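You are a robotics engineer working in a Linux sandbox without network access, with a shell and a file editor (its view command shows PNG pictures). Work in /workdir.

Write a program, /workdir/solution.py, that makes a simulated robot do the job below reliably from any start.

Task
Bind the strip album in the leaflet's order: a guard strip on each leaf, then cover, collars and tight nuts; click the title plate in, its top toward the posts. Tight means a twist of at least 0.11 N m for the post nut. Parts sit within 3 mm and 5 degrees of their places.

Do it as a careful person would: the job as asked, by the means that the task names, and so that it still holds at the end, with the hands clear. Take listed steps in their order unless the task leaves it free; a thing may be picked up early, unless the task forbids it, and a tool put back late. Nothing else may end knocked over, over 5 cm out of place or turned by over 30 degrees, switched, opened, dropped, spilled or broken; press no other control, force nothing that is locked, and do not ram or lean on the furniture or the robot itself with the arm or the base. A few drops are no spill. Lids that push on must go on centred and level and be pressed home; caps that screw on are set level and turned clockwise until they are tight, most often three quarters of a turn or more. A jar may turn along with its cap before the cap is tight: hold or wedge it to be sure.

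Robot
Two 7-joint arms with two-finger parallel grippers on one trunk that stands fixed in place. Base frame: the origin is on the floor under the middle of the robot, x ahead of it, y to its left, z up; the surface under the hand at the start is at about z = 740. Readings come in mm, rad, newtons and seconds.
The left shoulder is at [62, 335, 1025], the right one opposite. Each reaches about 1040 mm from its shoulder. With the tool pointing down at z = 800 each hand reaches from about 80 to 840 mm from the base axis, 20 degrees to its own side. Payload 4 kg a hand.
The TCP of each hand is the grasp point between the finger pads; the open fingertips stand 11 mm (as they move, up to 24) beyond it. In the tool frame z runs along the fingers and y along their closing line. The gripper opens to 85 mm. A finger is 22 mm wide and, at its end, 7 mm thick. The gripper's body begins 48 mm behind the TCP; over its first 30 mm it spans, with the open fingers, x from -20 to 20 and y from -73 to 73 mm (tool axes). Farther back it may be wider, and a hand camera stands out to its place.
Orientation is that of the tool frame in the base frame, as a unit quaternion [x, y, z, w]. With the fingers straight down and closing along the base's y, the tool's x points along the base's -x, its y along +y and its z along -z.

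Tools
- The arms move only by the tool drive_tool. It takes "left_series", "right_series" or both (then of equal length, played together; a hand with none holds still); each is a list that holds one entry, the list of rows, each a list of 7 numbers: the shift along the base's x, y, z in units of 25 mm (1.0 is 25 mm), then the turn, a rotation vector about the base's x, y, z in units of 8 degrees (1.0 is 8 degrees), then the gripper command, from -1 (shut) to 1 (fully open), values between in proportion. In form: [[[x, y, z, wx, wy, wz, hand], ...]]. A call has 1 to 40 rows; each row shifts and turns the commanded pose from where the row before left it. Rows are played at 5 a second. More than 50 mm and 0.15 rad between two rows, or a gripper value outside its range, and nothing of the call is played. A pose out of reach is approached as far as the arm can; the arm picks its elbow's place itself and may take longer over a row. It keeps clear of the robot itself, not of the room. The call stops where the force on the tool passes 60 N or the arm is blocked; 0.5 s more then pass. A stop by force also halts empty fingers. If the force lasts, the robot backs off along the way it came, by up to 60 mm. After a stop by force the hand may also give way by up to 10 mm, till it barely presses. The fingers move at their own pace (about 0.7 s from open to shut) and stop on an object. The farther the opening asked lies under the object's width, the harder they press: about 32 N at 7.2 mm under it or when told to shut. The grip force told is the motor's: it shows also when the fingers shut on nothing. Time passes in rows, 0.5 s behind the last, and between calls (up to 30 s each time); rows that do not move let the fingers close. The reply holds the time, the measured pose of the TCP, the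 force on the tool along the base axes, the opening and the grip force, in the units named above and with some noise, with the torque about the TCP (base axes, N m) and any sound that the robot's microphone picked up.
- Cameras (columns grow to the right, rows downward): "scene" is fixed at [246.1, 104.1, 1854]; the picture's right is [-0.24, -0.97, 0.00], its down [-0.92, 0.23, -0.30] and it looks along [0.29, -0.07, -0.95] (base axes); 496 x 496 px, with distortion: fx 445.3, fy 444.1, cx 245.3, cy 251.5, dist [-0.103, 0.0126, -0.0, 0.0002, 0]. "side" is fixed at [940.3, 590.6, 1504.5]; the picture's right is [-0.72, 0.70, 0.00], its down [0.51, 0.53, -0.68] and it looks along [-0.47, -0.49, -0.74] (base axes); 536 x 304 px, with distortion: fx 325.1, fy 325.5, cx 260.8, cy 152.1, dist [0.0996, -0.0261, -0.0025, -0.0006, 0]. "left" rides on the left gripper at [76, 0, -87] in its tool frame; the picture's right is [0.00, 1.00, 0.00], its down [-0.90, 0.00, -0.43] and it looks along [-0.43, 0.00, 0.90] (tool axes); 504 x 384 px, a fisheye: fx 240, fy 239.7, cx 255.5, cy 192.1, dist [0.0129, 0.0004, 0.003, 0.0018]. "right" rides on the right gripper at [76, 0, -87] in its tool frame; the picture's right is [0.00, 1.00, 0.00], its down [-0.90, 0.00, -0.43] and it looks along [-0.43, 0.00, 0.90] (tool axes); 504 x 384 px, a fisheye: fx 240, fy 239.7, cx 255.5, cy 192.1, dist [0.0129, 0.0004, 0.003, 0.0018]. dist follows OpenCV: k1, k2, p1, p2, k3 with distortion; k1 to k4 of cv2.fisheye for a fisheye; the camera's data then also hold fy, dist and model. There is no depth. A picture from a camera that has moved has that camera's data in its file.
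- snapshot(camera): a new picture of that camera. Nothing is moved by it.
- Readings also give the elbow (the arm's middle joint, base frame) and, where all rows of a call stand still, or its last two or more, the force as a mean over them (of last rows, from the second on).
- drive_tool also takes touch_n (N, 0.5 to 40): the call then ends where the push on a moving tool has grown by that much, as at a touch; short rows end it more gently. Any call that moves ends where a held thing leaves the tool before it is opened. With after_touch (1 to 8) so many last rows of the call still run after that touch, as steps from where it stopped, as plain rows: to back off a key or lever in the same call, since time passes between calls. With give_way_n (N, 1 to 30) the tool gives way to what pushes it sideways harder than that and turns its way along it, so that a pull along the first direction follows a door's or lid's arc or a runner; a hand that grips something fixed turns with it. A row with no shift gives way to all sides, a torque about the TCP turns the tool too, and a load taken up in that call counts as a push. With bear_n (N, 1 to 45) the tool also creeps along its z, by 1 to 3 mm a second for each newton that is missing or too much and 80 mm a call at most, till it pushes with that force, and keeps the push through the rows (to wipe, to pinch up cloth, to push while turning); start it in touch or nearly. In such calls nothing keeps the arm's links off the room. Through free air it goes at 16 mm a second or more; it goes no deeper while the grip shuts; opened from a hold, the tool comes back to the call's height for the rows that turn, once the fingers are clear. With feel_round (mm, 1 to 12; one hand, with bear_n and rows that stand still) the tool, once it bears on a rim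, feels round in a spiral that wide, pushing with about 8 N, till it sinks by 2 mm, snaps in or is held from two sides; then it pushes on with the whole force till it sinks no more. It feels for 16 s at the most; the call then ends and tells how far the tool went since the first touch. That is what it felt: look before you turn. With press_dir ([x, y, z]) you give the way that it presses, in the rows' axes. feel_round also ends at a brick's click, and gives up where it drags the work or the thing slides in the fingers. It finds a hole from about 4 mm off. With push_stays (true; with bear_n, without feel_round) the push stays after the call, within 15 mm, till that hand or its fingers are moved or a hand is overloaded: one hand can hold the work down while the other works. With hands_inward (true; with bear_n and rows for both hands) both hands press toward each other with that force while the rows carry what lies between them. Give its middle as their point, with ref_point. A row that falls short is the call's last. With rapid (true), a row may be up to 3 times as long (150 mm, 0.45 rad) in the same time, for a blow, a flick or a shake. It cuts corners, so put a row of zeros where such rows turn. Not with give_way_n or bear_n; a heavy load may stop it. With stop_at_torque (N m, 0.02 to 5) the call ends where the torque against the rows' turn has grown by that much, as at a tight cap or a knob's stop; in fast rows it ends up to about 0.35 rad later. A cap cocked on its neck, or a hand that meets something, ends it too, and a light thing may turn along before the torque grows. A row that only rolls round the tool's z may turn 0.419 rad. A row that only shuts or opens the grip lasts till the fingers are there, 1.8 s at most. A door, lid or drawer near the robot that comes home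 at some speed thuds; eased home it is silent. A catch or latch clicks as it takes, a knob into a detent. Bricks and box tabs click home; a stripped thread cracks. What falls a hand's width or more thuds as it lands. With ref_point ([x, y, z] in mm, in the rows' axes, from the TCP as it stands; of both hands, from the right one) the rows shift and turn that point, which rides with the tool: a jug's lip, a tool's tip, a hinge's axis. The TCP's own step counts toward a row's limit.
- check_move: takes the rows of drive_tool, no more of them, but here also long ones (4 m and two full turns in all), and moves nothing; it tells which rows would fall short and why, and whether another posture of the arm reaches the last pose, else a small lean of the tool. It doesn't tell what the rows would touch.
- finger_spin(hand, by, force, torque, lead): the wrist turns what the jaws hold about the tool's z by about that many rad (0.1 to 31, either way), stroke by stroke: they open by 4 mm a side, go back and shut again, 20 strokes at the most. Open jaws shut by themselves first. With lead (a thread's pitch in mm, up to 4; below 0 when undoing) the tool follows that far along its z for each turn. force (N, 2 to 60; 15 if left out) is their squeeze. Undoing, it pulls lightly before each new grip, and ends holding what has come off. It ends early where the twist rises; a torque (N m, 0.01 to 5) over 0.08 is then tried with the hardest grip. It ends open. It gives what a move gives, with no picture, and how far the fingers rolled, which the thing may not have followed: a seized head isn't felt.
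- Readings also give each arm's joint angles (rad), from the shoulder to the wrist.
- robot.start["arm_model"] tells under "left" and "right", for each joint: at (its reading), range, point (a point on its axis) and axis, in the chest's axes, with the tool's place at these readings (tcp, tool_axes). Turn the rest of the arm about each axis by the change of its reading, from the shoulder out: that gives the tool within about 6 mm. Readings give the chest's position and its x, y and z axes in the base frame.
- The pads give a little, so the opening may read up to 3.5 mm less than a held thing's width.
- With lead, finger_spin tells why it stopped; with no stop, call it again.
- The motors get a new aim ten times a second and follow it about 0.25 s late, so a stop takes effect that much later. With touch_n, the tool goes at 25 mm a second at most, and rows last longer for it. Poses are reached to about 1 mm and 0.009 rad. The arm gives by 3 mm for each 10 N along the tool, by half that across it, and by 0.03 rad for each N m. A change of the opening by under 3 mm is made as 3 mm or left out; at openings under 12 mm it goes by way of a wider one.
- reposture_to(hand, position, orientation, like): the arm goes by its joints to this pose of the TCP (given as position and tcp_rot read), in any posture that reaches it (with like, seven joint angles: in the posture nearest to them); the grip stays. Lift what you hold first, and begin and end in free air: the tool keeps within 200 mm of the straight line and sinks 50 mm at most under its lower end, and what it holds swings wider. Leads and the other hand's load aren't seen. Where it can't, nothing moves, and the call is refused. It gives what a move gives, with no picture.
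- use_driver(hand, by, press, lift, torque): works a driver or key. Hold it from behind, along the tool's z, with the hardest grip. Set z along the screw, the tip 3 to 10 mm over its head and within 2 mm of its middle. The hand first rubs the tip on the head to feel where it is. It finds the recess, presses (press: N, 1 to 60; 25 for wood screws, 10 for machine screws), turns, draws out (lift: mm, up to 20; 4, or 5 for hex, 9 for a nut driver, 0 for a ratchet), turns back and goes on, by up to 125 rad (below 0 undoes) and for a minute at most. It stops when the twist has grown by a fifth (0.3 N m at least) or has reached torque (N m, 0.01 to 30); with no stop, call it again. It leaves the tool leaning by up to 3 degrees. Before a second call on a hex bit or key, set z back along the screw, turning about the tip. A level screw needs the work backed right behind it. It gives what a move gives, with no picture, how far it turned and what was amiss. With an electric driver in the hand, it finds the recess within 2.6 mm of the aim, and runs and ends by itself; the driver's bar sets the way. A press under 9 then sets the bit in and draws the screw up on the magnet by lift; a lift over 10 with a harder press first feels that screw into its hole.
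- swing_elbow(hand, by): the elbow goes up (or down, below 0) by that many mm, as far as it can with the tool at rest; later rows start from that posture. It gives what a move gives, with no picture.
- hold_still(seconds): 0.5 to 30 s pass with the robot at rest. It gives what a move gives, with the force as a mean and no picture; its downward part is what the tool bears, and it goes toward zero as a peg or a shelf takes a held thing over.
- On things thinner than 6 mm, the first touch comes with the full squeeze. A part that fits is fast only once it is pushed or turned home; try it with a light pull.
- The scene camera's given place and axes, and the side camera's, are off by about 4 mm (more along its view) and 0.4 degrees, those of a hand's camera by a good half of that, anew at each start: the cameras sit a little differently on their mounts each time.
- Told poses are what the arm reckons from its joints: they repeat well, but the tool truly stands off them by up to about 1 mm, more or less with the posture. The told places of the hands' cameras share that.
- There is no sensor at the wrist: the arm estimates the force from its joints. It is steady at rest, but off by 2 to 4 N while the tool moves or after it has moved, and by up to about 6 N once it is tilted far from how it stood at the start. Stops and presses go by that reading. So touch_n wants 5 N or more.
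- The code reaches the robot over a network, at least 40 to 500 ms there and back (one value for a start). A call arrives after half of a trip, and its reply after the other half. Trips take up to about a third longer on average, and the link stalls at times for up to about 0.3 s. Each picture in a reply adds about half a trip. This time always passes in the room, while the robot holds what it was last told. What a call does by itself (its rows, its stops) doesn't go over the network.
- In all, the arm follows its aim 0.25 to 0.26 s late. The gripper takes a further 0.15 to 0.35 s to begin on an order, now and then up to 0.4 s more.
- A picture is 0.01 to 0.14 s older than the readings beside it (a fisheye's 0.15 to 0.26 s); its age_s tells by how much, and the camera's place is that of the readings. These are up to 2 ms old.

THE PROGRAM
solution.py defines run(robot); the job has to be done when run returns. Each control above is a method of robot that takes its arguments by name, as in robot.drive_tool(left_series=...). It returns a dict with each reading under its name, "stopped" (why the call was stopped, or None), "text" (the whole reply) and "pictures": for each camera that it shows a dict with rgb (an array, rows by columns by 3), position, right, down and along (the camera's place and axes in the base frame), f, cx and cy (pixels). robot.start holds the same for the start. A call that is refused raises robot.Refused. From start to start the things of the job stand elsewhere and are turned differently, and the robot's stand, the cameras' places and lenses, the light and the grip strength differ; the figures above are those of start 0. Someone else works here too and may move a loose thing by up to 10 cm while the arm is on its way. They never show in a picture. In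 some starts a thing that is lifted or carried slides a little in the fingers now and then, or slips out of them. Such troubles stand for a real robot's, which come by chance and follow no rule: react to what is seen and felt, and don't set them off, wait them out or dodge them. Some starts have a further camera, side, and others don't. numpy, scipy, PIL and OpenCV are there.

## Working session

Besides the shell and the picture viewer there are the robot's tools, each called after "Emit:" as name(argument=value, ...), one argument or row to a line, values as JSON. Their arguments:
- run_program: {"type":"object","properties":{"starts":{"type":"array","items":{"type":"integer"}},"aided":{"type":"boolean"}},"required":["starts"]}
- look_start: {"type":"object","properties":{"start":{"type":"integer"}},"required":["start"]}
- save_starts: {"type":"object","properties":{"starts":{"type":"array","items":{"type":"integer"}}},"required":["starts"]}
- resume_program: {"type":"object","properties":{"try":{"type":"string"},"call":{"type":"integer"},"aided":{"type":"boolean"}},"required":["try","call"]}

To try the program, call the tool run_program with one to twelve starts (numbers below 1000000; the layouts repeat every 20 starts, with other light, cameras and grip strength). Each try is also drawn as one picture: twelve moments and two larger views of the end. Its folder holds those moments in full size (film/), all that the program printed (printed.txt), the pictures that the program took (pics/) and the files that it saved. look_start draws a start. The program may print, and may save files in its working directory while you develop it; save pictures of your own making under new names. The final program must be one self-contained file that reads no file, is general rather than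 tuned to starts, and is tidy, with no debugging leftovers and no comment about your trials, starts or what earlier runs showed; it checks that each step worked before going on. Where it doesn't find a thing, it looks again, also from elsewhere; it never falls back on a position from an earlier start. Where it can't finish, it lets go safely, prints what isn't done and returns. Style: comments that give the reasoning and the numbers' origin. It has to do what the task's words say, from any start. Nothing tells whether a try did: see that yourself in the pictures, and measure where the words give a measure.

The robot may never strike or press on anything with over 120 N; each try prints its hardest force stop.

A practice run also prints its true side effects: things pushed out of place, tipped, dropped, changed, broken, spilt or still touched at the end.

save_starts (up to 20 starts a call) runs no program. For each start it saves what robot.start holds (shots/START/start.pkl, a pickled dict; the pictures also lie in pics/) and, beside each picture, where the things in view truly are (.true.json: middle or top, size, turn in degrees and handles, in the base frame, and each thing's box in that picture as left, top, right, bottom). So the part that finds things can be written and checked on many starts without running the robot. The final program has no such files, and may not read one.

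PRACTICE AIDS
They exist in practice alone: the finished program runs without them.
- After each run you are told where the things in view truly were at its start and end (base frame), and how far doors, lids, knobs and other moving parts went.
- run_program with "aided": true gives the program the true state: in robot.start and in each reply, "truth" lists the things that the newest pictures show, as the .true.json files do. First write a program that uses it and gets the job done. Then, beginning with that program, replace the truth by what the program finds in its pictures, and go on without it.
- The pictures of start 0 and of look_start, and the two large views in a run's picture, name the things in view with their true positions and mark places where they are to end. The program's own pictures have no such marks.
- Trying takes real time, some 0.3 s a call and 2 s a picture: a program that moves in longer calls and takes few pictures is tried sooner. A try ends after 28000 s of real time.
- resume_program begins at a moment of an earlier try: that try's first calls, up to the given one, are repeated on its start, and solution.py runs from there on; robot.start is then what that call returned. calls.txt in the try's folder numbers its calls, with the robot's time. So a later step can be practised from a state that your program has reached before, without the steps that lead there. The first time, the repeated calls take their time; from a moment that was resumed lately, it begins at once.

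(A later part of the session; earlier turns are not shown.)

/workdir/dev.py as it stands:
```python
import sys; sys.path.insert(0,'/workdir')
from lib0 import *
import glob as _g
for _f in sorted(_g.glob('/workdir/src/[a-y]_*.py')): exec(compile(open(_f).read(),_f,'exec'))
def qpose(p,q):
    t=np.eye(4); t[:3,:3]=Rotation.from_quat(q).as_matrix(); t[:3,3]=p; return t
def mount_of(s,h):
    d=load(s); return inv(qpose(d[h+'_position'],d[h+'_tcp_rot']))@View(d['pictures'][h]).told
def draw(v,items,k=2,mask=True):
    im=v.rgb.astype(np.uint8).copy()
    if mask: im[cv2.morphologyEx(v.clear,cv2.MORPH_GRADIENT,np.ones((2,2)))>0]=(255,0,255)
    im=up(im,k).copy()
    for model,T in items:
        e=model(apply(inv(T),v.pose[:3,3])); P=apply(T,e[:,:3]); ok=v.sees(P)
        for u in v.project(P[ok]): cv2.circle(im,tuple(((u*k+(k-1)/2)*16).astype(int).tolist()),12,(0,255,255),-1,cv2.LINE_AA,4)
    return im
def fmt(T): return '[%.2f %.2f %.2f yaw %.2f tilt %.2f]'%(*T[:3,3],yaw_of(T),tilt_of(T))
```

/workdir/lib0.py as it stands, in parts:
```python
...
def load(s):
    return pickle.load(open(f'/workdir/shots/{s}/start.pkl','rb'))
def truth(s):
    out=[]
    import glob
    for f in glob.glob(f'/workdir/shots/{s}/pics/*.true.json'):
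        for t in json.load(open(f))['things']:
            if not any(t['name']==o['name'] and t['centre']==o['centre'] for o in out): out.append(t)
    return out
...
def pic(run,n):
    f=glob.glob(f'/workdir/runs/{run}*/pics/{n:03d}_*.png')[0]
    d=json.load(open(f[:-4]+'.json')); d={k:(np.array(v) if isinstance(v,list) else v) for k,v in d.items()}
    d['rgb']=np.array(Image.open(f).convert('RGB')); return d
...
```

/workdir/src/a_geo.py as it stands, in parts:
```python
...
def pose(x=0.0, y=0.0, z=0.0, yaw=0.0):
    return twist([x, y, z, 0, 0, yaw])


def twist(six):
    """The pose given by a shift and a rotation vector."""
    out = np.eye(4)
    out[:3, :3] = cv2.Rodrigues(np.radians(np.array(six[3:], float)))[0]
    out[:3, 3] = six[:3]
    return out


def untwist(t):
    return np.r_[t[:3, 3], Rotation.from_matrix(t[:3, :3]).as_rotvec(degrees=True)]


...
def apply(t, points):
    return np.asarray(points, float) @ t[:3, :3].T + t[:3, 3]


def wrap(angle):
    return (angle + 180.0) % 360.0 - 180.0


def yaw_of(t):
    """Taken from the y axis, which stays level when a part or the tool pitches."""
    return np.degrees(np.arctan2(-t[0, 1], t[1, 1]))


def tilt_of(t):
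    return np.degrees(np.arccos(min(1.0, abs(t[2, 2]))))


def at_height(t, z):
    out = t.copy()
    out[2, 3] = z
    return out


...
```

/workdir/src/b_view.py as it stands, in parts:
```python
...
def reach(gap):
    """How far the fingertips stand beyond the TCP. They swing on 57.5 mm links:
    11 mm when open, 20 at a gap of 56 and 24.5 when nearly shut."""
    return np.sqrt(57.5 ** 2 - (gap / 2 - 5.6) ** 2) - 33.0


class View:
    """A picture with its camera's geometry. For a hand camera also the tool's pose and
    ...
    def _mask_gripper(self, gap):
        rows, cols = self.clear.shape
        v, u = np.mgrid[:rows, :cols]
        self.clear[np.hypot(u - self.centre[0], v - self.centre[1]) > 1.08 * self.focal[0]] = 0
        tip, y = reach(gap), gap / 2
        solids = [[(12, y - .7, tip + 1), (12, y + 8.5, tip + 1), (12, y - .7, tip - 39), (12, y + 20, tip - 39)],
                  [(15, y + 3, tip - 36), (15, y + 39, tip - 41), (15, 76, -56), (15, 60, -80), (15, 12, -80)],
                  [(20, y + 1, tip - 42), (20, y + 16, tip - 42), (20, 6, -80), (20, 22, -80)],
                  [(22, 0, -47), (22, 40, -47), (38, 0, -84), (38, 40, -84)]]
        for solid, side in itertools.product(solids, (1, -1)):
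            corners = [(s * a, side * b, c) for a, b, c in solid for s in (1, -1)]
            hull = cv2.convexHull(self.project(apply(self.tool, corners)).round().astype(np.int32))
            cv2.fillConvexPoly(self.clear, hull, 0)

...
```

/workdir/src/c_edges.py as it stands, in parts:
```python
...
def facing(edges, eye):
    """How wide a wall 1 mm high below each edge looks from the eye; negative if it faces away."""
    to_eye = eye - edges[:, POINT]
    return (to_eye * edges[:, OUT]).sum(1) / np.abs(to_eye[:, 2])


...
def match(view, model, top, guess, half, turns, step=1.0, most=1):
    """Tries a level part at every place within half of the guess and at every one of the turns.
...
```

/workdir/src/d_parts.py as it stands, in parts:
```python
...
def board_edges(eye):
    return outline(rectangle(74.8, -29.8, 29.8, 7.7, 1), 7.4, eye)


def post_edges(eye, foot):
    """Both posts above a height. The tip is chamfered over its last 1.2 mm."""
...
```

View /workdir/v/a.png

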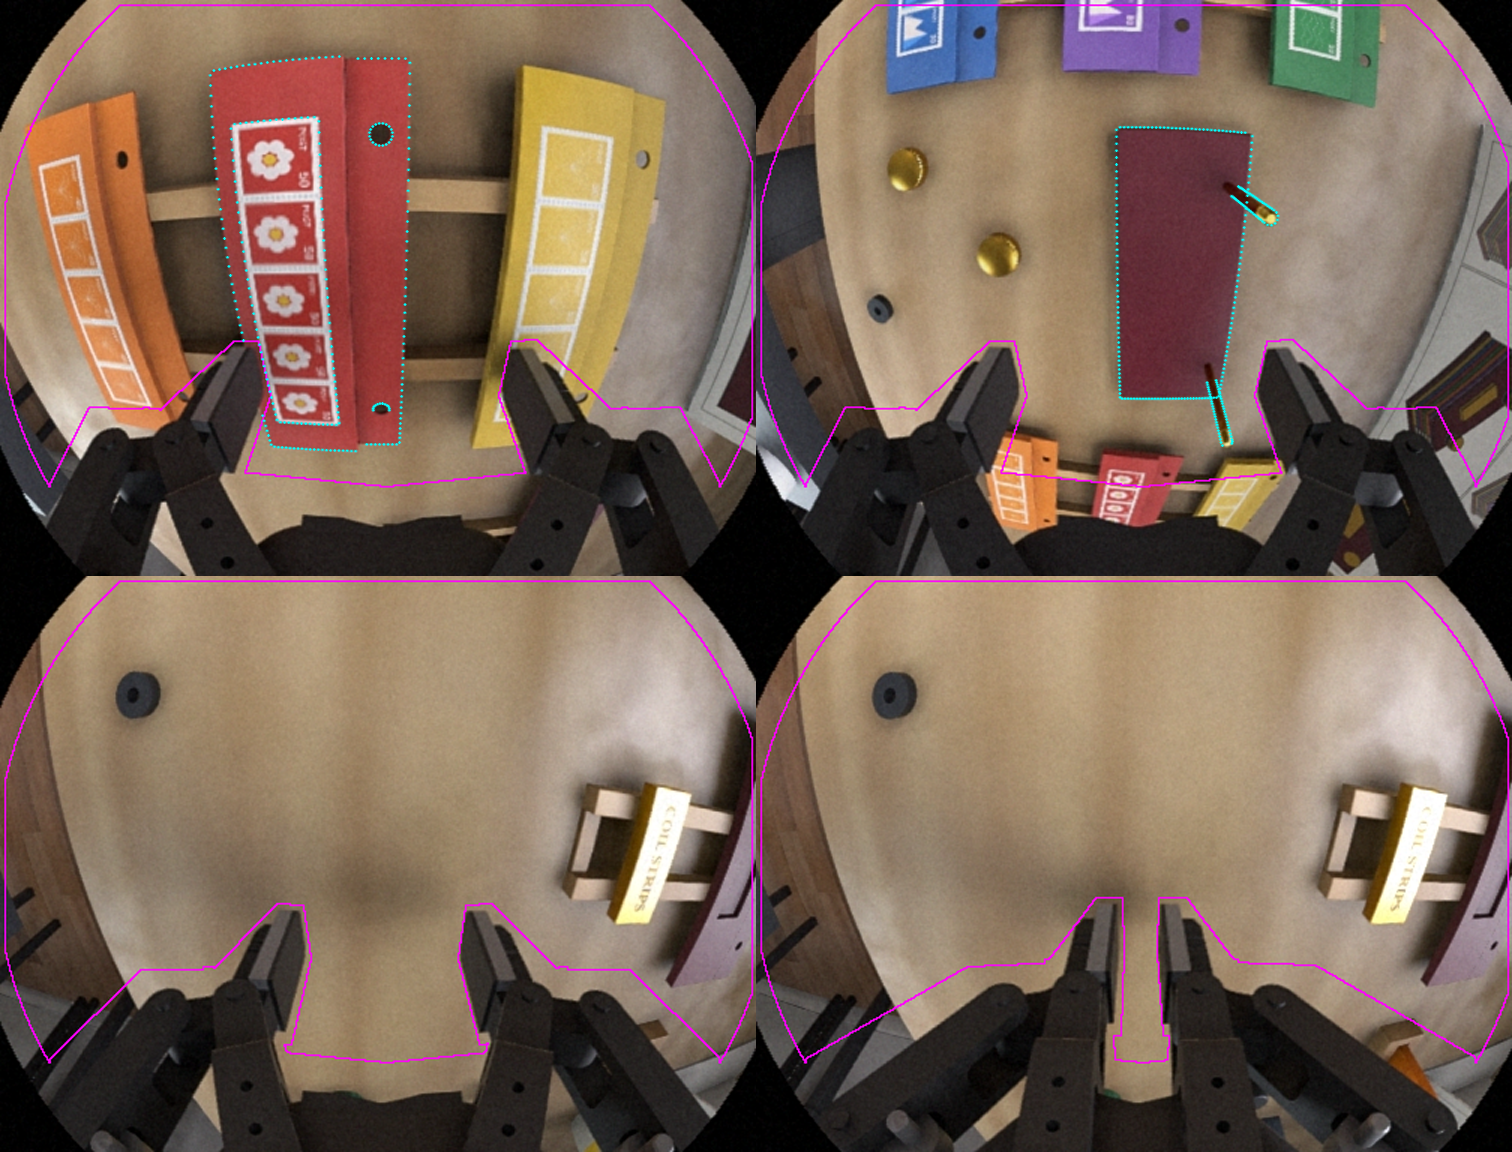

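```bash
cd /workdir && sed -i 's/(22, 0, -47), (22, 40, -47)/(22, 0, -53), (22, 40, -53)/' src/b_view.py && cat > src/e_arm.py <<'EOF'


# ---------------------------------------------------------------- the arms

class Trouble(Exception):
    """A step did not work out."""


class Arm:
    """One arm. Its poses are those of the hand: the TCP with z up, the camera on its -x side
    and the fingers closing along its y."""

    def __init__(self, robot, name):
        self.robot, self.name = robot, name
        self.side = 1 if name == "left" else -1
        self.shoulder = np.array([62.0, 335.0 * self.side])
        self.read(robot.start)
        self.aim, self.readings, self.order = self.pose, 1, self.gap
        self.mount = inv(self.pose @ DOWN) @ View(robot.snapshot(camera=name)["pictures"][name]).told
        self.fix = np.eye(4)

    def read(self, reply):
        tool = np.eye(4)
        tool[:3, :3] = Rotation.from_quat(reply[self.name + "_tcp_rot"]).as_matrix()
        tool[:3, 3] = reply[self.name + "_position"]
        self.pose = tool @ DOWN
        self.gap = reply[self.name + "_finger_gap"]
        self.force = np.array(reply[self.name + "_force"], float)
        self.stopped, self.text = reply.get("stopped"), reply.get("text", "")

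    def look(self):
        return View(self.robot.snapshot(camera=self.name)["pictures"][self.name], self.mount, self.fix, self.gap)

    def easy_yaw(self, where):
        """The wrist is in the middle of its range when the camera is on the side away from the shoulder."""
        x, y = where[:2, 3] - self.shoulder
        return np.degrees(np.arctan2(y, x)) - 180.0

    def strain(self, where):
        return abs(wrap(yaw_of(where) - self.easy_yaw(where)))

    def _state(self, where):
        """Place, yaw, pitch and roll. Yaw is counted from the wrist's middle, so no turn crosses its stop."""
        yaw, pitch, roll = Rotation.from_matrix(where[:3, :3]).as_euler("ZYX", degrees=True)
        easy = self.easy_yaw(where)
        return np.r_[where[:3, 3], easy + wrap(yaw - easy), pitch, roll]

    def move(self, *targets, gap=None, step=40.0, rest=1, **options):
        """Goes through the targets in straight lines of at most step mm and 8 degrees a row."""
        self.order = self.order if gap is None else gap
        grip = float(np.clip(self.order / 42.5 - 1, -1, 1))
        rows, last, state = [], self.aim, self._state(self.aim)
        state[3] = self.yaw + wrap(state[3] - self.yaw)
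        for target in targets:
            goal = self._state(target)
            change = goal - state
            count = int(max(np.linalg.norm(change[:3]) / step, np.linalg.norm(change[3:]) / 8.0)) + 1
            for between in np.linspace(state, goal, count + 1)[1:]:
                now = twist([*between[:3], *Rotation.from_euler("ZYX", between[3:], True).as_rotvec(degrees=True)])
                rows.append([*map(float, (now - last)[:3, 3] / 25), *map(float, untwist(now @ inv(last))[3:] / 8), grip])
                last = now
            state = goal
        rows += [[0.0] * 6 + [grip]] * rest
        for first in range(0, len(rows), 40):
            self.read(self.robot.drive_tool(**{self.name + "_series": [rows[first:first + 40]]}, **options))
            if self.stopped:
                break
        self.yaw = state[3]
        # Rows add to the commanded pose, which is not told. It restarts from the tool's place after
        # a stop or a guarded call; as the tool settles up to 0.5 mm off it, readings are averaged.
        off = untwist(inv(last) @ self.pose)
        astray = np.linalg.norm(off[:3]) > 4 or np.linalg.norm(off[3:]) > 3
        self.readings = 1 if self.stopped or options or astray else min(self.readings + 1, 6)
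        self.aim = last @ twist(off / self.readings)
        if not options and (self.stopped or astray):
            raise Trouble(f"the {self.name} arm did not get there ({self.stopped or 'fell short'})")

    def jaws(self, gap):
        self.move(gap=gap, rest=2)
Arm.yaw = 0.0
EOF
cat > src/z_dev.py <<'EOF'


import pickle as _pk
class _Rec:
    def __init__(s, r):
        s._r=r; s.start=r.start; s.Refused=r.Refused; s.n=0; s.f=open('log.pkl','wb'); s._put('start',{},r.start)
    def _put(s,name,kw,rep):
        d={k:v for k,v in rep.items() if k!='pictures'}
        d['pictures']={c:{k:v for k,v in p.items() if k!='rgb'} for c,p in (rep.get('pictures') or {}).items()}
        _pk.dump((name,kw,d),s.f); s.f.flush()
    def __getattr__(s,name):
        f=getattr(s._r,name)
        def g(**kw):
            rep=f(**kw); s.n+=1; s._put(name,kw,rep); return rep
        return g
def fmt(T): return '[%.2f %.2f %.2f yaw %.2f tilt %.2f]'%(*T[:3,3],yaw_of(T),tilt_of(T))
def six(T): return str(untwist(T).round(2).tolist())
_run=run
def run(robot):
    global R
    R=_Rec(robot); _run(R)
EOF
cat > x1.py <<'EOF'


def run(robot):
    tr=[]
    T=robot.start['truth']
    print(type(T), str(T)[:300])
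    things=T if isinstance(T,list) else sum([v if isinstance(v,list) else v.get('things',[]) for v in T.values()],[])
    for t in things:
        if not any(t['name']==o['name'] and t['centre']==o['centre'] for o in tr): tr.append(t)
    def get(n,z): return [pose(t['centre'][0],t['centre'][1],z,t['yaw_deg'] if 'yaw_deg' in t else t['yaw']) for t in tr if n in t['name']]
    L,Rr=Arm(robot,'left'),Arm(robot,'right')
    board=get('board',740)[0]
    def park(a): a.move(at_height(a.aim,max(a.aim[2,3],880)),pose(330,a.side*430,900,-180))
    park(L);park(Rr)
    bare=lambda e: np.vstack([board_edges(e),post_edges(e,20)])
    for a in (L,Rr):
        V=[]
        opts=sorted([board@pose(0,0,125,y) for y in (0,90,180,270)],key=lambda t:a._state(t)[3])
        for t in opts:
            if a.strain(t)>150: continue
            a.move(t); V.append(a.look()); print(six(inv(a.pose@DOWN)@V[-1].told), six(a.mount))
        f=fit(V,bare,board,[5,5,.3,0,0,5],(6,5,4,3,2,1.5),[2,2,3,.3,.3,.3]); a.fix=f.fix; board=f.pose
        print('cal',fmt(board),f.support,six(f.fix)); park(a)
    strips=sorted(get('strip',750),key=lambda t:t[0,3])
    seq=[]
    for i,c in enumerate('yellow blue red green orange purple'.split()):
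        seq.append((c,get(c,750)[0],leaf_edges,56,pose(0,0,8+6*i),8+6*i,6))
        seq.append(('strip',strips[i],strip_edges,15,pose(0,20,10+6*i),14+6*i,4))
    seq.append(('cover',get('cover',750)[0],cover_edges,58,pose(0,0,44),44,7))
    cur=None
    for name,T,model,w,seat,top,th in seq:
        a=L if T[1,3]>0 else Rr
        if cur is not None and cur is not a: park(cur)
        cur=a
        flip=min((0,180),key=lambda y:a.strain(board@pose(yaw=y)))
        grasp=pose(0,0,reach(w)-1.5,flip)
        a.move(at_height(a.aim,max(860,a.aim[2,3])),at_height(T@grasp,860),at_height(T@grasp,815),gap=85)
        v=a.look(); s,T=match(v,model,th,T,12,range(-6,7,2))[0]; f=fit([v],model,T,[4,4,.5,.3,.3,4]); T=f.pose
        print(R.n,name,'seen',round(s,2),fmt(T),round(f.support,2))
        a.move(at_height(T@grasp,795),gap=w+13,rest=3)
        a.move(T@grasp,step=12)
        a.jaws(w-8); print('gap',a.gap,a.force)
        held=inv(a.pose)@T
        z=813-held[2,3]
        over=at_height(board@seat@inv(held),z)
        hov=min((at_height(board@pose(0,y,0)@inv(held),z) for y in (-85,105)),key=lambda t:t[0,3])
        a.move(at_height(a.aim,z+4),step=25,rest=0); a.move(at_height(hov,z+4),step=30)
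        v=a.look(); H=v.tool@DOWN
        f=fit([v],model,H@held,[1.5,1,1,1.5,2,1]); print(R.n,'held',six(inv(held)@inv(H)@f.pose),round(f.support,2),f.count); held=inv(H)@f.pose
        v.blockers=[(f.pose,(150,w,th))]
        mod=lambda e: np.vstack([(lambda b:b[(facing(b,e)>0)|(top<9)])(board_edges(e)),post_edges(e,top+2)])
        f=fit([v],mod,board,[3,3,.2,0,0,3]); print('board',six(inv(board)@f.pose),round(f.support,2),f.count); board=f.pose
        tgt=lambda h: at_height(board@seat,740+h)@inv(held)
        a.move(tgt(77),tgt(69.5),step=20)
        print('over',six(inv(tgt(69.5))@a.pose),a.force)
        v=a.look(); H=v.tool@DOWN; f=fit([v],model,H@held,[1.5,1,1,1.5,2,1]); print(R.n,'held',six(inv(held)@inv(H)@f.pose),round(f.support,2))
        a.move(tgt(61),step=2,rest=2); print('in',six(inv(tgt(61))@a.pose),a.force)
        v=a.look(); H=v.tool@DOWN; f=fit([v],model,H@held,[1.5,1,1,1.5,2,1]); print(R.n,'held',six(inv(held)@inv(H)@f.pose),round(f.support,2))
        end=at_height(tgt(0),740+top+reach(w)+1.5)
        a.move(end,step=5,touch_n=8); print('down',six(inv(end)@a.pose),a.force,a.stopped)
        a.jaws(w+12); print(a.text[-200:].replace('\n',' | '))
        a.move(at_height(a.aim,850),step=25); a.jaws(85)
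        v=a.look(); f=fit([v],model,board@seat,[2,2,2,2,2,2]); print(R.n,'seated',six(inv(board@seat)@f.pose),round(f.support,2))
    park(cur)
EOF
python -c "
from lib0 import *
print(truth(13)[0])"
cat src/[a-e]_*.py x1.py src/z_dev.py > solution.py
```

```text
{'name': 'album back board', 'centre': [589.0, 38.0, 773.0], 'size': [150.0, 60.0, 66.0], 'yaw': -83.0, 'tilt': 0, 'foot_top_z': [740.0, 805.0], 'box': [224, 142, 264, 185]}
```

Emit:
run_program(
  starts=[13],
  aided=true,
)

```text
start 13: the program crashed; ended at 94 s after 49 calls; force stops 0; side effects: sa guard0 is still touched; picture: runs/006_start13/film.png
truly, at the start (base frame, mm): album back board middle [589.0, 38.0, 773.0], turned -83.0 degrees; yellow album leaf middle [672.0, -163.0, 753.0], turned -93.0 degrees; guard strip middle [421.0, 377.0, 752.0], turned -90.0 degrees; blue album leaf middle [460.0, 198.0, 753.0], turned -85.0 degrees; guard strip middle [466.0, 376.0, 752.0], turned -90.0 degrees; red album leaf middle [585.0, -159.0, 753.0], turned -93.0 degrees; guard strip middle [511.0, 376.0, 752.0], turned -90.0 degrees; green album leaf middle [634.0, 213.0, 753.0], turned -85.0 degrees; guard strip middle [556.0, 376.0, 752.0], turned -90.0 degrees; orange album leaf middle [498.0, -155.0, 753.0], turned -93.0 degrees; guard strip middle [601.0, 376.0, 752.0], turned -90.0 degrees; purple album leaf middle [547.0, 205.0, 753.0], turned -85.0 degrees; guard strip middle [646.0, 376.0, 752.0], turned -90.0 degrees; album cover middle [711.0, -356.0, 753.0], turned -93.0 degrees; post collar middle [409.0, -3.0, 743.0], turned -115.0 degrees; post collar middle [428.0, -293.0, 743.0], turned -72.0 degrees
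truly, at the end (base frame, mm): album back board middle [588.0, 37.0, 773.0], turned -83.0 degrees; yellow album leaf middle [588.0, 36.0, 751.0], turned -83.0 degrees; guard strip middle [610.0, 40.0, 807.0], turned -84.0 degrees; blue album leaf middle [460.0, 198.0, 753.0], turned -85.0 degrees; guard strip middle [466.0, 376.0, 752.0], turned -90.0 degrees; red album leaf middle [585.0, -159.0, 753.0], turned -93.0 degrees; guard strip middle [511.0, 376.0, 752.0], turned -90.0 degrees; green album leaf middle [634.0, 213.0, 753.0], turned -85.0 degrees; guard strip middle [556.0, 376.0, 752.0], turned -90.0 degrees; orange album leaf middle [498.0, -155.0, 753.0], turned -93.0 degrees; guard strip middle [601.0, 376.0, 752.0], turned -90.0 degrees; purple album leaf middle [547.0, 205.0, 753.0], turned -85.0 degrees; guard strip middle [646.0, 376.0, 752.0], turned -90.0 degrees; album cover middle [711.0, -356.0, 753.0], turned -93.0 degrees; post collar middle [409.0, -3.0, 743.0], turned -115.0 degrees; post collar middle [428.0, -293.0, 743.0], turned -72.0 degrees
1]
[75.65, -0.54, -87.19, -20.01, -20.06, 88.37] [75.2, 0.53, -86.9, -20.04, -19.96, 88.41]
[76.6, -0.19, -87.29, -20.04, -20.04, 88.46] [75.2, 0.53, -86.9, -20.04, -19.96, 88.41]
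[76.04, 0.87, -87.11, -19.9, -20.01, 88.37] [75.2, 0.53, -86.9, -20.04, -19.96, 88.41]
cal [588.92 37.85 739.96 yaw -83.31 tilt 0.00] 0.75 [0.26, 0.54, -3.59, -0.21, 0.09, 0.04]
[76.84, 0.74, -86.61, -19.9, -19.9, 88.37] [76.53, -0.87, -85.95, -20.04, -19.96, 88.38]
[74.92, 0.57, -86.57, -19.96, -19.99, 88.35] [76.53, -0.87, -85.95, -20.04, -19.96, 88.38]
[74.74, -0.59, -86.43, -19.99, -19.94, 88.33] [76.53, -0.87, -85.95, -20.04, -19.96, 88.38]
cal [587.31 36.83 740.00 yaw -83.77 tilt 0.00] 0.8241758241758241 [-0.02, -1.47, 3.69, -0.16, 0.19, 0.01]
22 yellow seen 0.71 [670.61 -163.96 749.47 yaw -92.84 tilt 0.27] 0.94
gap 55.9 [0.4 0.4 0.7]
28 held [-1.09, -0.72, -0.32, 0.07, -0.42, -0.04] 0.97 265
board [0.26, 0.34, 0.02, 0.0, 0.0, 0.25] 0.99 224
over [-0.3, -0.06, -0.15, 0.11, -0.15, -0.12] [0.4 0.2 0.6]
30 held [-0.17, -0.02, 0.09, -0.35, 0.07, 0.02] 0.96
in [-0.54, -0.33, 0.15, 0.11, -0.15, -0.12] [-2.   1.  -0.3]
32 held [-0.22, -0.01, 0.22, -0.17, 0.06, 0.05] 0.93
down [-0.26, -0.67, -0.66, 0.11, -0.15, -0.12] [-2.   0.7  0.6] None
ight_elbow: [378.0, -144.0, 1228.9] | right joints allow a turn about the tool's z of: [4.538, -2.443] | chest position: [-0.1, 0.0, 1024.9] | chest axes: [[1.0, 0.0, 0.0], [0.0, 1.0, 0.0], [0.0, 0.0, 1.0]]
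37 seated [1.09, -0.55, -0.13, -0.61, 0.07, -0.13] 0.98
40 strip seen 0.89 [421.77 377.52 749.73 yaw -90.16 tilt 0.09] 0.93
gap 14.8 [0.3 1.2 0.8]
46 held [0.46, -0.63, 0.04, 0.15, -0.39, -0.02] 0.98 123
board [-1.25, 0.82, 0.01, 0.0, 0.0, 0.14] 0.95 166
over [0.58, -0.43, -0.13, -0.23, 0.24, 0.01] [-0.3  0.9  1.2]
48 held [0.04, 0.0, 0.2, 0.0, -0.18, 0.0] 0.99
Traceback (most recent call last):
  File "solution.py", line 524, in run
    R=_Rec(robot); _run(R)
                   ~~~~^^^
  File "solution.py", line 496, in run
    a.move(tgt(61),step=2,rest=2); print('in',six(inv(tgt(61))@a.pose),a.force)
    ~~~~~~^^^^^^^^^^^^^^^^^^^^^^^
  File "solution.py", line 435, in move
    raise Trouble(f"the {self.name} arm did not get there ({self.stopped or 'fell short'})")
<run_path>.Trouble: the left arm did not get there (fell short)
```

```bash
cd /workdir && ls runs/006_start13 && cat >> dev.py <<'EOF'
def log(run):
    f=open(_g.glob(f'/workdir/runs/{run}*/**/log.pkl',recursive=True)[0],'rb'); out=[]
    while True:
        try: out.append(pickle.load(f))
        except EOFError: return out
EOF
python - <<'EOF'
from dev import *
np.set_printoptions(suppress=True,linewidth=200)
L=log('006')
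last=None
for i,(n,kw,r) in enumerate(L):
    if 'left_position' in r: last=r
    for c,p in r['pictures'].items():
        if c not in('left','right'): continue
        T=qpose(last[c+'_position'],last[c+'_tcp_rot'])
        print(i,c,T[:3,3],round(yaw_of(T)),(np.array(p['position'])-apply(T,[76,0,-87])).round(2))
print(L[-1][2]['text'])
print(L[0][2]['arm_model'])
EOF
```

```text
calls.txt
film
film.png
log.pkl
pics
printed.txt
solution.py
0 right [533.7 -99.5 994. ] 0 [-0.63 -0.77 -0.95]
0 left [ 506.6  361.8 1054. ] 0 [ 0.8   0.53 -0.2 ]
1 left [ 506.6  361.8 1054. ] 0 [ 0.8   0.53 -0.1 ]
2 right [533.7 -99.5 994. ] 0 [-0.53 -0.87 -1.05]
6 left [588.8  39.4 864.1] 7 [ 0.68  0.45 -0.24]
8 left [589.3  39.6 864.3] 97 [0.5  0.41 0.19]
10 left [588.7  39.1 864.7] -173 [0.57 0.27 0.29]
12 left [588.8  39.7 864. ] -83 [0.85 0.15 0.11]
15 right [587.   38.8 863.8] 97 [-0.64 -0.93 -0.39]
17 right [589.1  38.4 864.5] -173 [-1.01 -0.69 -0.43]
19 right [588.7  38.2 864.6] -83 [-0.44 -1.32 -0.57]
22 right [ 672.6 -162.3  815.3] -93 [-1.15 -0.69 -1.21]
28 right [502.6  30.  834.8] -84 [-0.43 -1.23 -0.6 ]
30 right [588.3  36.7 827.7] -84 [-0.86 -1.07 -0.34]
32 right [588.   36.9 819.5] -84 [-0.66 -1.07 -0.64]
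37 right [587.9  36.5 850.3] -84 [-0.86 -1.07 -0.44]
40 left [421.1 377.3 814.2] 90 [0.53 1.17 0.42]
46 left [503.7  27.3 839.5] 96 [0.7  0.89 0.19]
48 left [609.1  41.7 831.9] 97 [0.65 0.9  0.39]
clock: 93.8
left_position: [610.2, 41.0, 827.9]
left_tcp_rot: [0.746, -0.666, -0.001, 0.0]
left_force: [-2.2, 2.0, 6.8]
left_mean force: [-2.34, 2.17, 6.91]
left_ft_torque: [-0.24, -0.09, -0.02]
left_finger_gap: 14.8
left_gripper_force: 22.7
left_joint angles: [0.469, 0.939, -0.024, 1.082, 0.023, 1.124, 0.962]
left_elbow: [365.0, 181.0, 1274.1]
right_position: [330.0, -429.2, 899.7]
right_tcp_rot: [1.0, 0.001, 0.003, -0.002]
right_force: [-0.6, 1.7, 0.5]
right_mean force: [-0.7, 1.82, 0.58]
right_ft_torque: [-0.11, -0.14, 0.14]
right_finger_gap: 84.7
right_gripper_force: 0.0
right_joint angles: [-0.058, 0.173, 0.349, 2.227, -0.093, 0.75, 0.471]
right_elbow: [133.8, -340.0, 1439.0]
left joints allow a turn about the tool's z of: [2.443, -4.538]
chest position: [-0.3, 0.0, 1024.9]
chest axes: [[1.0, 0.0, 0.0002], [0.0, 1.0, 0.0], [-0.0002, 0.0, 1.0]]
{'left': {'at': [0.59271, 0.45763, 1.05086, 1.44827, -0.39724, 1.46241, -2.68554], 'range': [[-3.05433, 3.05433], [-2.19911, 2.19911], [-3.05433, 3.05433], [0.03491, 2.53073], [-3.05433, 3.05433], [-2.04204, 2.04204], [-3.05433, 3.05433]], 'point': [[60.0, 330.0, -128.4], [63.0, 334.5, 0.0], [143.7, 287.8, 188.7], [223.1, 230.5, 375.0], [411.6, 316.2, 350.0], [506.2, 362.4, 338.6], [506.4, 362.0, 171.1]], 'axis': [[0.0, 0.0, -1.0], [0.5585, 0.8295, 0.0], [0.3665, -0.2468, 0.8971], [-0.3683, 0.8469, 0.3835], [0.8928, 0.4372, -0.1082], [-0.4399, 0.898, -0.0012], [0.0005, -0.0011, -1.0]], 'slides': [False, False, False, False, False, False, False], 'tcp': [506.5, 361.9, 29.1], 'tool_axes': [[-1.0, 0.0005, -0.0005], [0.0005, 1.0, -0.0011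], [0.0005, -0.0011, -1.0]]}, 'right': {'at': [0.1405, 0.6243, -0.57683, 1.25419, 0.33493, 1.3549, 2.44137], 'range': [[-3.05433, 3.05433], [-2.19911, 2.19911], [-3.05433, 3.05433], [0.03491, 2.53073], [-3.05433, 3.05433], [-2.04204, 2.04204], [-3.05433, 3.05433]], 'point': [[60.0, -330.0, -128.4], [60.8, -335.3, 0.0], [183.4, -324.4, 170.7], [301.7, -302.3, 343.4], [453.9, -166.2, 301.0], [533.0, -99.5, 278.5], [533.3, -99.5, 111.0]], 'axis': [[0.0, 0.0, 1.0], [-0.1401, 0.9901, 0.0], [-0.5788, -0.0819, -0.8113], [-0.5555, 0.7679, 0.3188], [-0.7475, -0.6292, 0.213], [-0.6444, 0.7647, -0.0024], [-0.0025, 0.001, 1.0]], 'slides': [False, False, False, False, False, False, False], 'tcp': [533.6, -99.6, -31.0], 'tool_axes': [[-1.0, 0.0, -0.0025], [0.0, 1.0, -0.001], [0.0025, -0.001, -1.0]]}}
```

View /workdir/runs/006_start13/film.png

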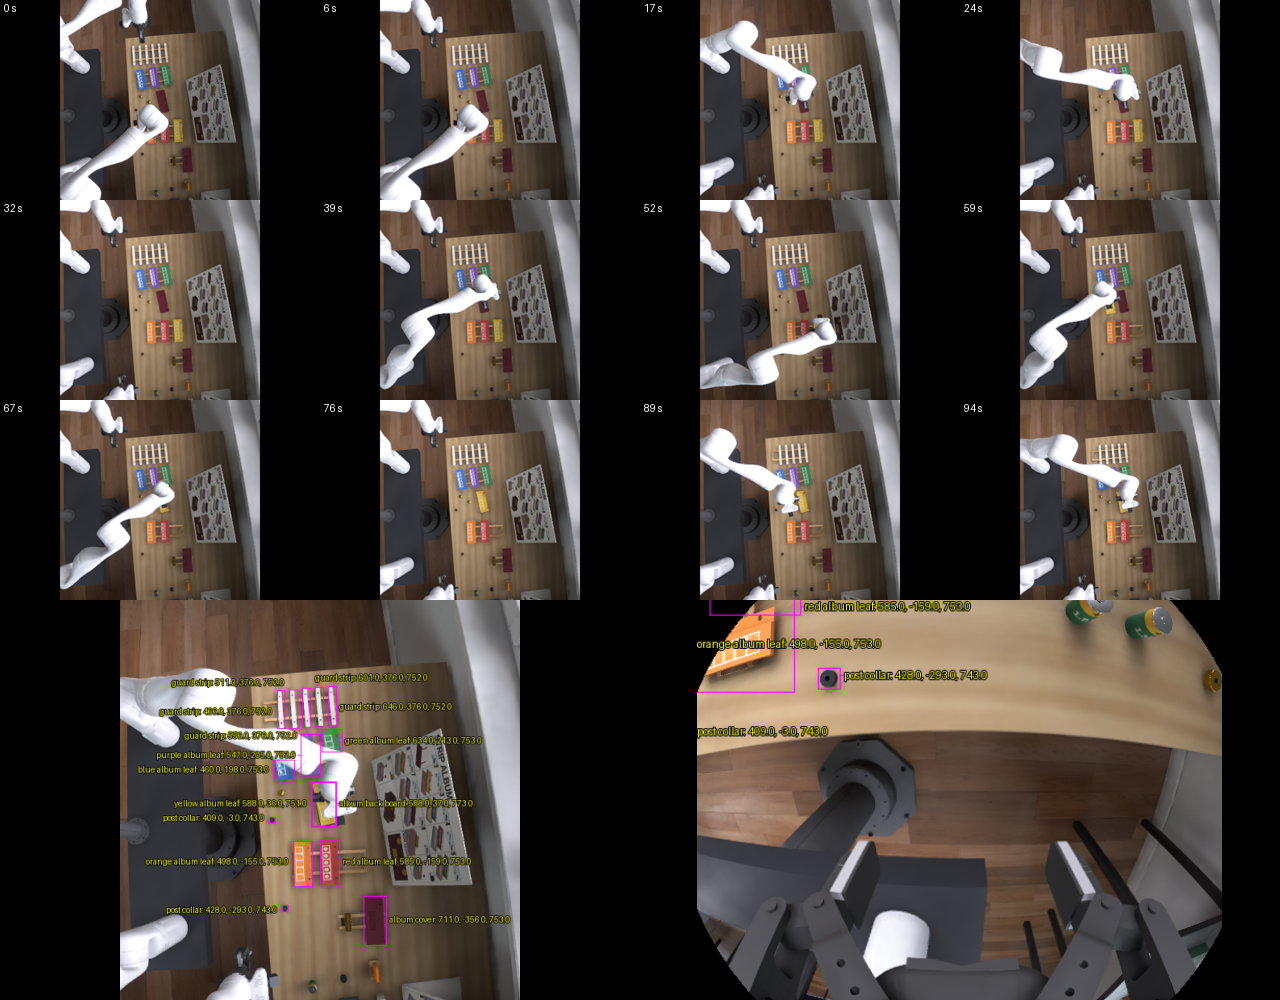

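```bash
cd /workdir && python - <<'EOF'
from dev import *
np.set_printoptions(suppress=True,linewidth=200)
L=log('006')
def get(i,mode):
    c,=L[i][2]['pictures']; p=pic('006',i); r=L[i-1][2]
    T=qpose(r[c+'_position'],r[c+'_tcp_rot'])
    m=twist([76,0,-87,-19.97,-19.97,88.37])
    if mode>=1: p['position']=apply(T,[76,0,-87])
    if mode==2: p['right'],p['down'],p['along']=(T@m)[:3,:3].T
    return View(p,m)
bare=lambda e: np.vstack([board_edges(e),post_edges(e,20)])
for mode in (0,1,2):
  for ids in ((6,8,10,12),(15,17,19)):
    V=[get(i,mode) for i in ids]
    f=fit(V,bare,pose(589,38,740,-83),[5,5,.3,0,0,5],(6,5,4,3,2,1.5),[2,2,3,.3,.3,.3])
    print(mode,fmt(f.pose),round(f.support,3),untwist(f.fix).round(2))
    for v in V:
        v.pose=v.told@f.fix
        g=fit([v],bare,f.pose,[3,3,3,0,0,3]); print('    ',fmt(g.pose),round(g.support,2))
EOF
```

```text
Traceback (most recent call last):
  File "<stdin>", line 14, in <module>
  File "<stdin>", line 5, in get
  File "/workdir/lib0.py", line 16, in pic
    f=glob.glob(f'/workdir/runs/{run}*/pics/{n:03d}_*.png')[0]
      ~~~~~~~~~~~~~~~~~~~~~~~~~~~~~~~~~~~~~~~~~~~~~~~~~~~~~^^^
IndexError: list index out of range
```

```bash
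cd /workdir && ls runs/006_start13/pics | head -60; head -14 runs/006_start13/calls.txt
```

```text
000_left.json
000_left.png
000_right.json
000_right.png
000_scene.json
000_scene.png
000_side.json
000_side.png
001_left.json
001_left.png
002_right.json
002_right.png
009_left.json
009_left.png
011_left.json
011_left.png
014_left.json
014_left.png
016_left.json
016_left.png
020_right.json
020_right.png
023_right.json
023_right.png
025_right.json
025_right.png
029_right.json
029_right.png
037_right.json
037_right.png
039_right.json
039_right.png
041_right.json
041_right.png
047_right.json
047_right.png
051_left.json
051_left.png
059_left.json
059_left.png
061_left.json
061_left.png
1 0.1 s snapshot
2 0.4 s snapshot
3 6.1 s drive_tool
4 11.8 s drive_tool
5 17.1 s drive_tool
6 17.2 s snapshot
7 20.6 s drive_tool
8 20.8 s snapshot
9 24.2 s drive_tool
10 24.4 s snapshot
11 27.7 s drive_tool
12 27.9 s snapshot
13 31.8 s drive_tool
14 35.5 s drive_tool
```

```bash
cd /workdir && cat >> dev.py <<'EOF'
_log=log
def log(run):
    L=_log(run); files=[f for f in sorted(_g.glob(f'/workdir/runs/{run}*/pics/*.png'),key=lambda f:int(os.path.basename(f).split('_')[0]))]
    first=[f for f in files if os.path.basename(f).startswith('000')]; rest=[f for f in files if f not in first]
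    for i,(n,kw,r) in enumerate(L):
        for c,p in r['pictures'].items():
            src=first if i==0 else rest
            f=next((f for f in src if f.endswith(c+'.png')),None)
            if f: src.remove(f); p['file']=f
    return L
def lpic(L,i,c=None):
    P=L[i][2]['pictures']; p=dict(P[c] if c else list(P.values())[0]); p['rgb']=np.array(Image.open(p['file']).convert('RGB')); return p
np.set_printoptions(suppress=True,linewidth=200)
EOF
python - <<'EOF'
from dev import *
L=log('006')
def get(i,mode):
    c,=L[i][2]['pictures']; p=lpic(L,i); r=L[i-1][2]
    T=qpose(r[c+'_position'],r[c+'_tcp_rot'])
    m=twist([76,0,-87,-19.97,-19.97,88.37])
    if mode>=1: p['position']=apply(T,[76,0,-87])
    if mode==2: p['right'],p['down'],p['along']=(T@m)[:3,:3].T
    return View(p,m)
bare=lambda e: np.vstack([board_edges(e),post_edges(e,20)])
for mode in (0,1,2):
  for ids in ((6,8,10,12),(15,17,19)):
    V=[get(i,mode) for i in ids]
    f=fit(V,bare,pose(589,38,740,-83),[5,5,.3,0,0,5],(6,5,4,3,2,1.5),[2,2,3,.3,.3,.3])
    print(mode,fmt(f.pose),round(f.support,3),untwist(f.fix).round(2))
    for v in V:
        v.pose=v.told@f.fix
        g=fit([v],bare,f.pose,[3,3,3,0,0,3]); print('    ',fmt(g.pose),round(g.support,2))
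EOF
```

```text
0 [588.92 37.85 739.96 yaw -83.31 tilt 0.00] 0.75 [ 0.26  0.54 -3.59 -0.21  0.09  0.04]
     [589.03 38.03 739.90 yaw -83.17 tilt 0.00] 0.94
     [588.92 37.80 739.99 yaw -83.44 tilt 0.00] 0.93
     [589.02 37.79 739.75 yaw -83.36 tilt 0.00] 0.92
     [588.43 38.21 741.18 yaw -83.28 tilt 0.00] 0.89
0 [587.31 36.83 740.05 yaw -83.77 tilt 0.00] 0.824 [-0.04 -1.46  3.65 -0.16  0.2   0.01]
     [587.29 36.65 739.94 yaw -83.82 tilt 0.00] 0.97
     [586.95 37.21 739.41 yaw -83.52 tilt 0.00] 0.97
     [587.50 36.98 740.60 yaw -83.67 tilt 0.00] 0.88
1 [588.39 37.53 739.96 yaw -83.31 tilt 0.00] 0.654 [ 0.44  0.43 -3.75 -0.28  0.06  0.01]
     [588.40 37.65 740.34 yaw -83.14 tilt 0.00] 0.94
     [588.35 37.45 740.06 yaw -83.43 tilt 0.00] 0.93
     [588.41 37.45 739.67 yaw -83.34 tilt 0.00] 0.93
     [587.66 38.02 741.38 yaw -83.28 tilt 0.00] 0.92
1 [587.94 37.82 740.04 yaw -83.78 tilt 0.00] 0.842 [-0.03 -1.15  3.86 -0.1   0.18  0.06]
     [587.95 37.74 740.11 yaw -83.88 tilt 0.00] 0.96
     [587.77 37.91 739.65 yaw -83.58 tilt 0.00] 0.97
     [587.91 38.12 740.97 yaw -83.72 tilt 0.00] 0.87
2 [588.28 37.47 739.95 yaw -83.31 tilt 0.00] 0.779 [ 0.29  1.16 -3.67 -0.17  0.08  0.05]
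     [588.20 37.66 740.19 yaw -83.27 tilt 0.00] 0.95
     [588.29 37.47 739.77 yaw -83.45 tilt 0.00] 0.92
     [588.38 37.46 739.59 yaw -83.26 tilt 0.00] 0.92
     [587.89 37.66 741.26 yaw -83.29 tilt 0.00] 0.89
2 [587.93 37.94 740.04 yaw -83.80 tilt 0.00] 0.835 [ 0.24 -0.82  3.67  0.    0.1   0.07]
     [587.94 37.94 740.33 yaw -83.93 tilt 0.00] 0.96
     [587.94 37.91 739.71 yaw -83.61 tilt 0.00] 0.96
     [587.76 38.25 741.00 yaw -83.78 tilt 0.00] 0.86
```

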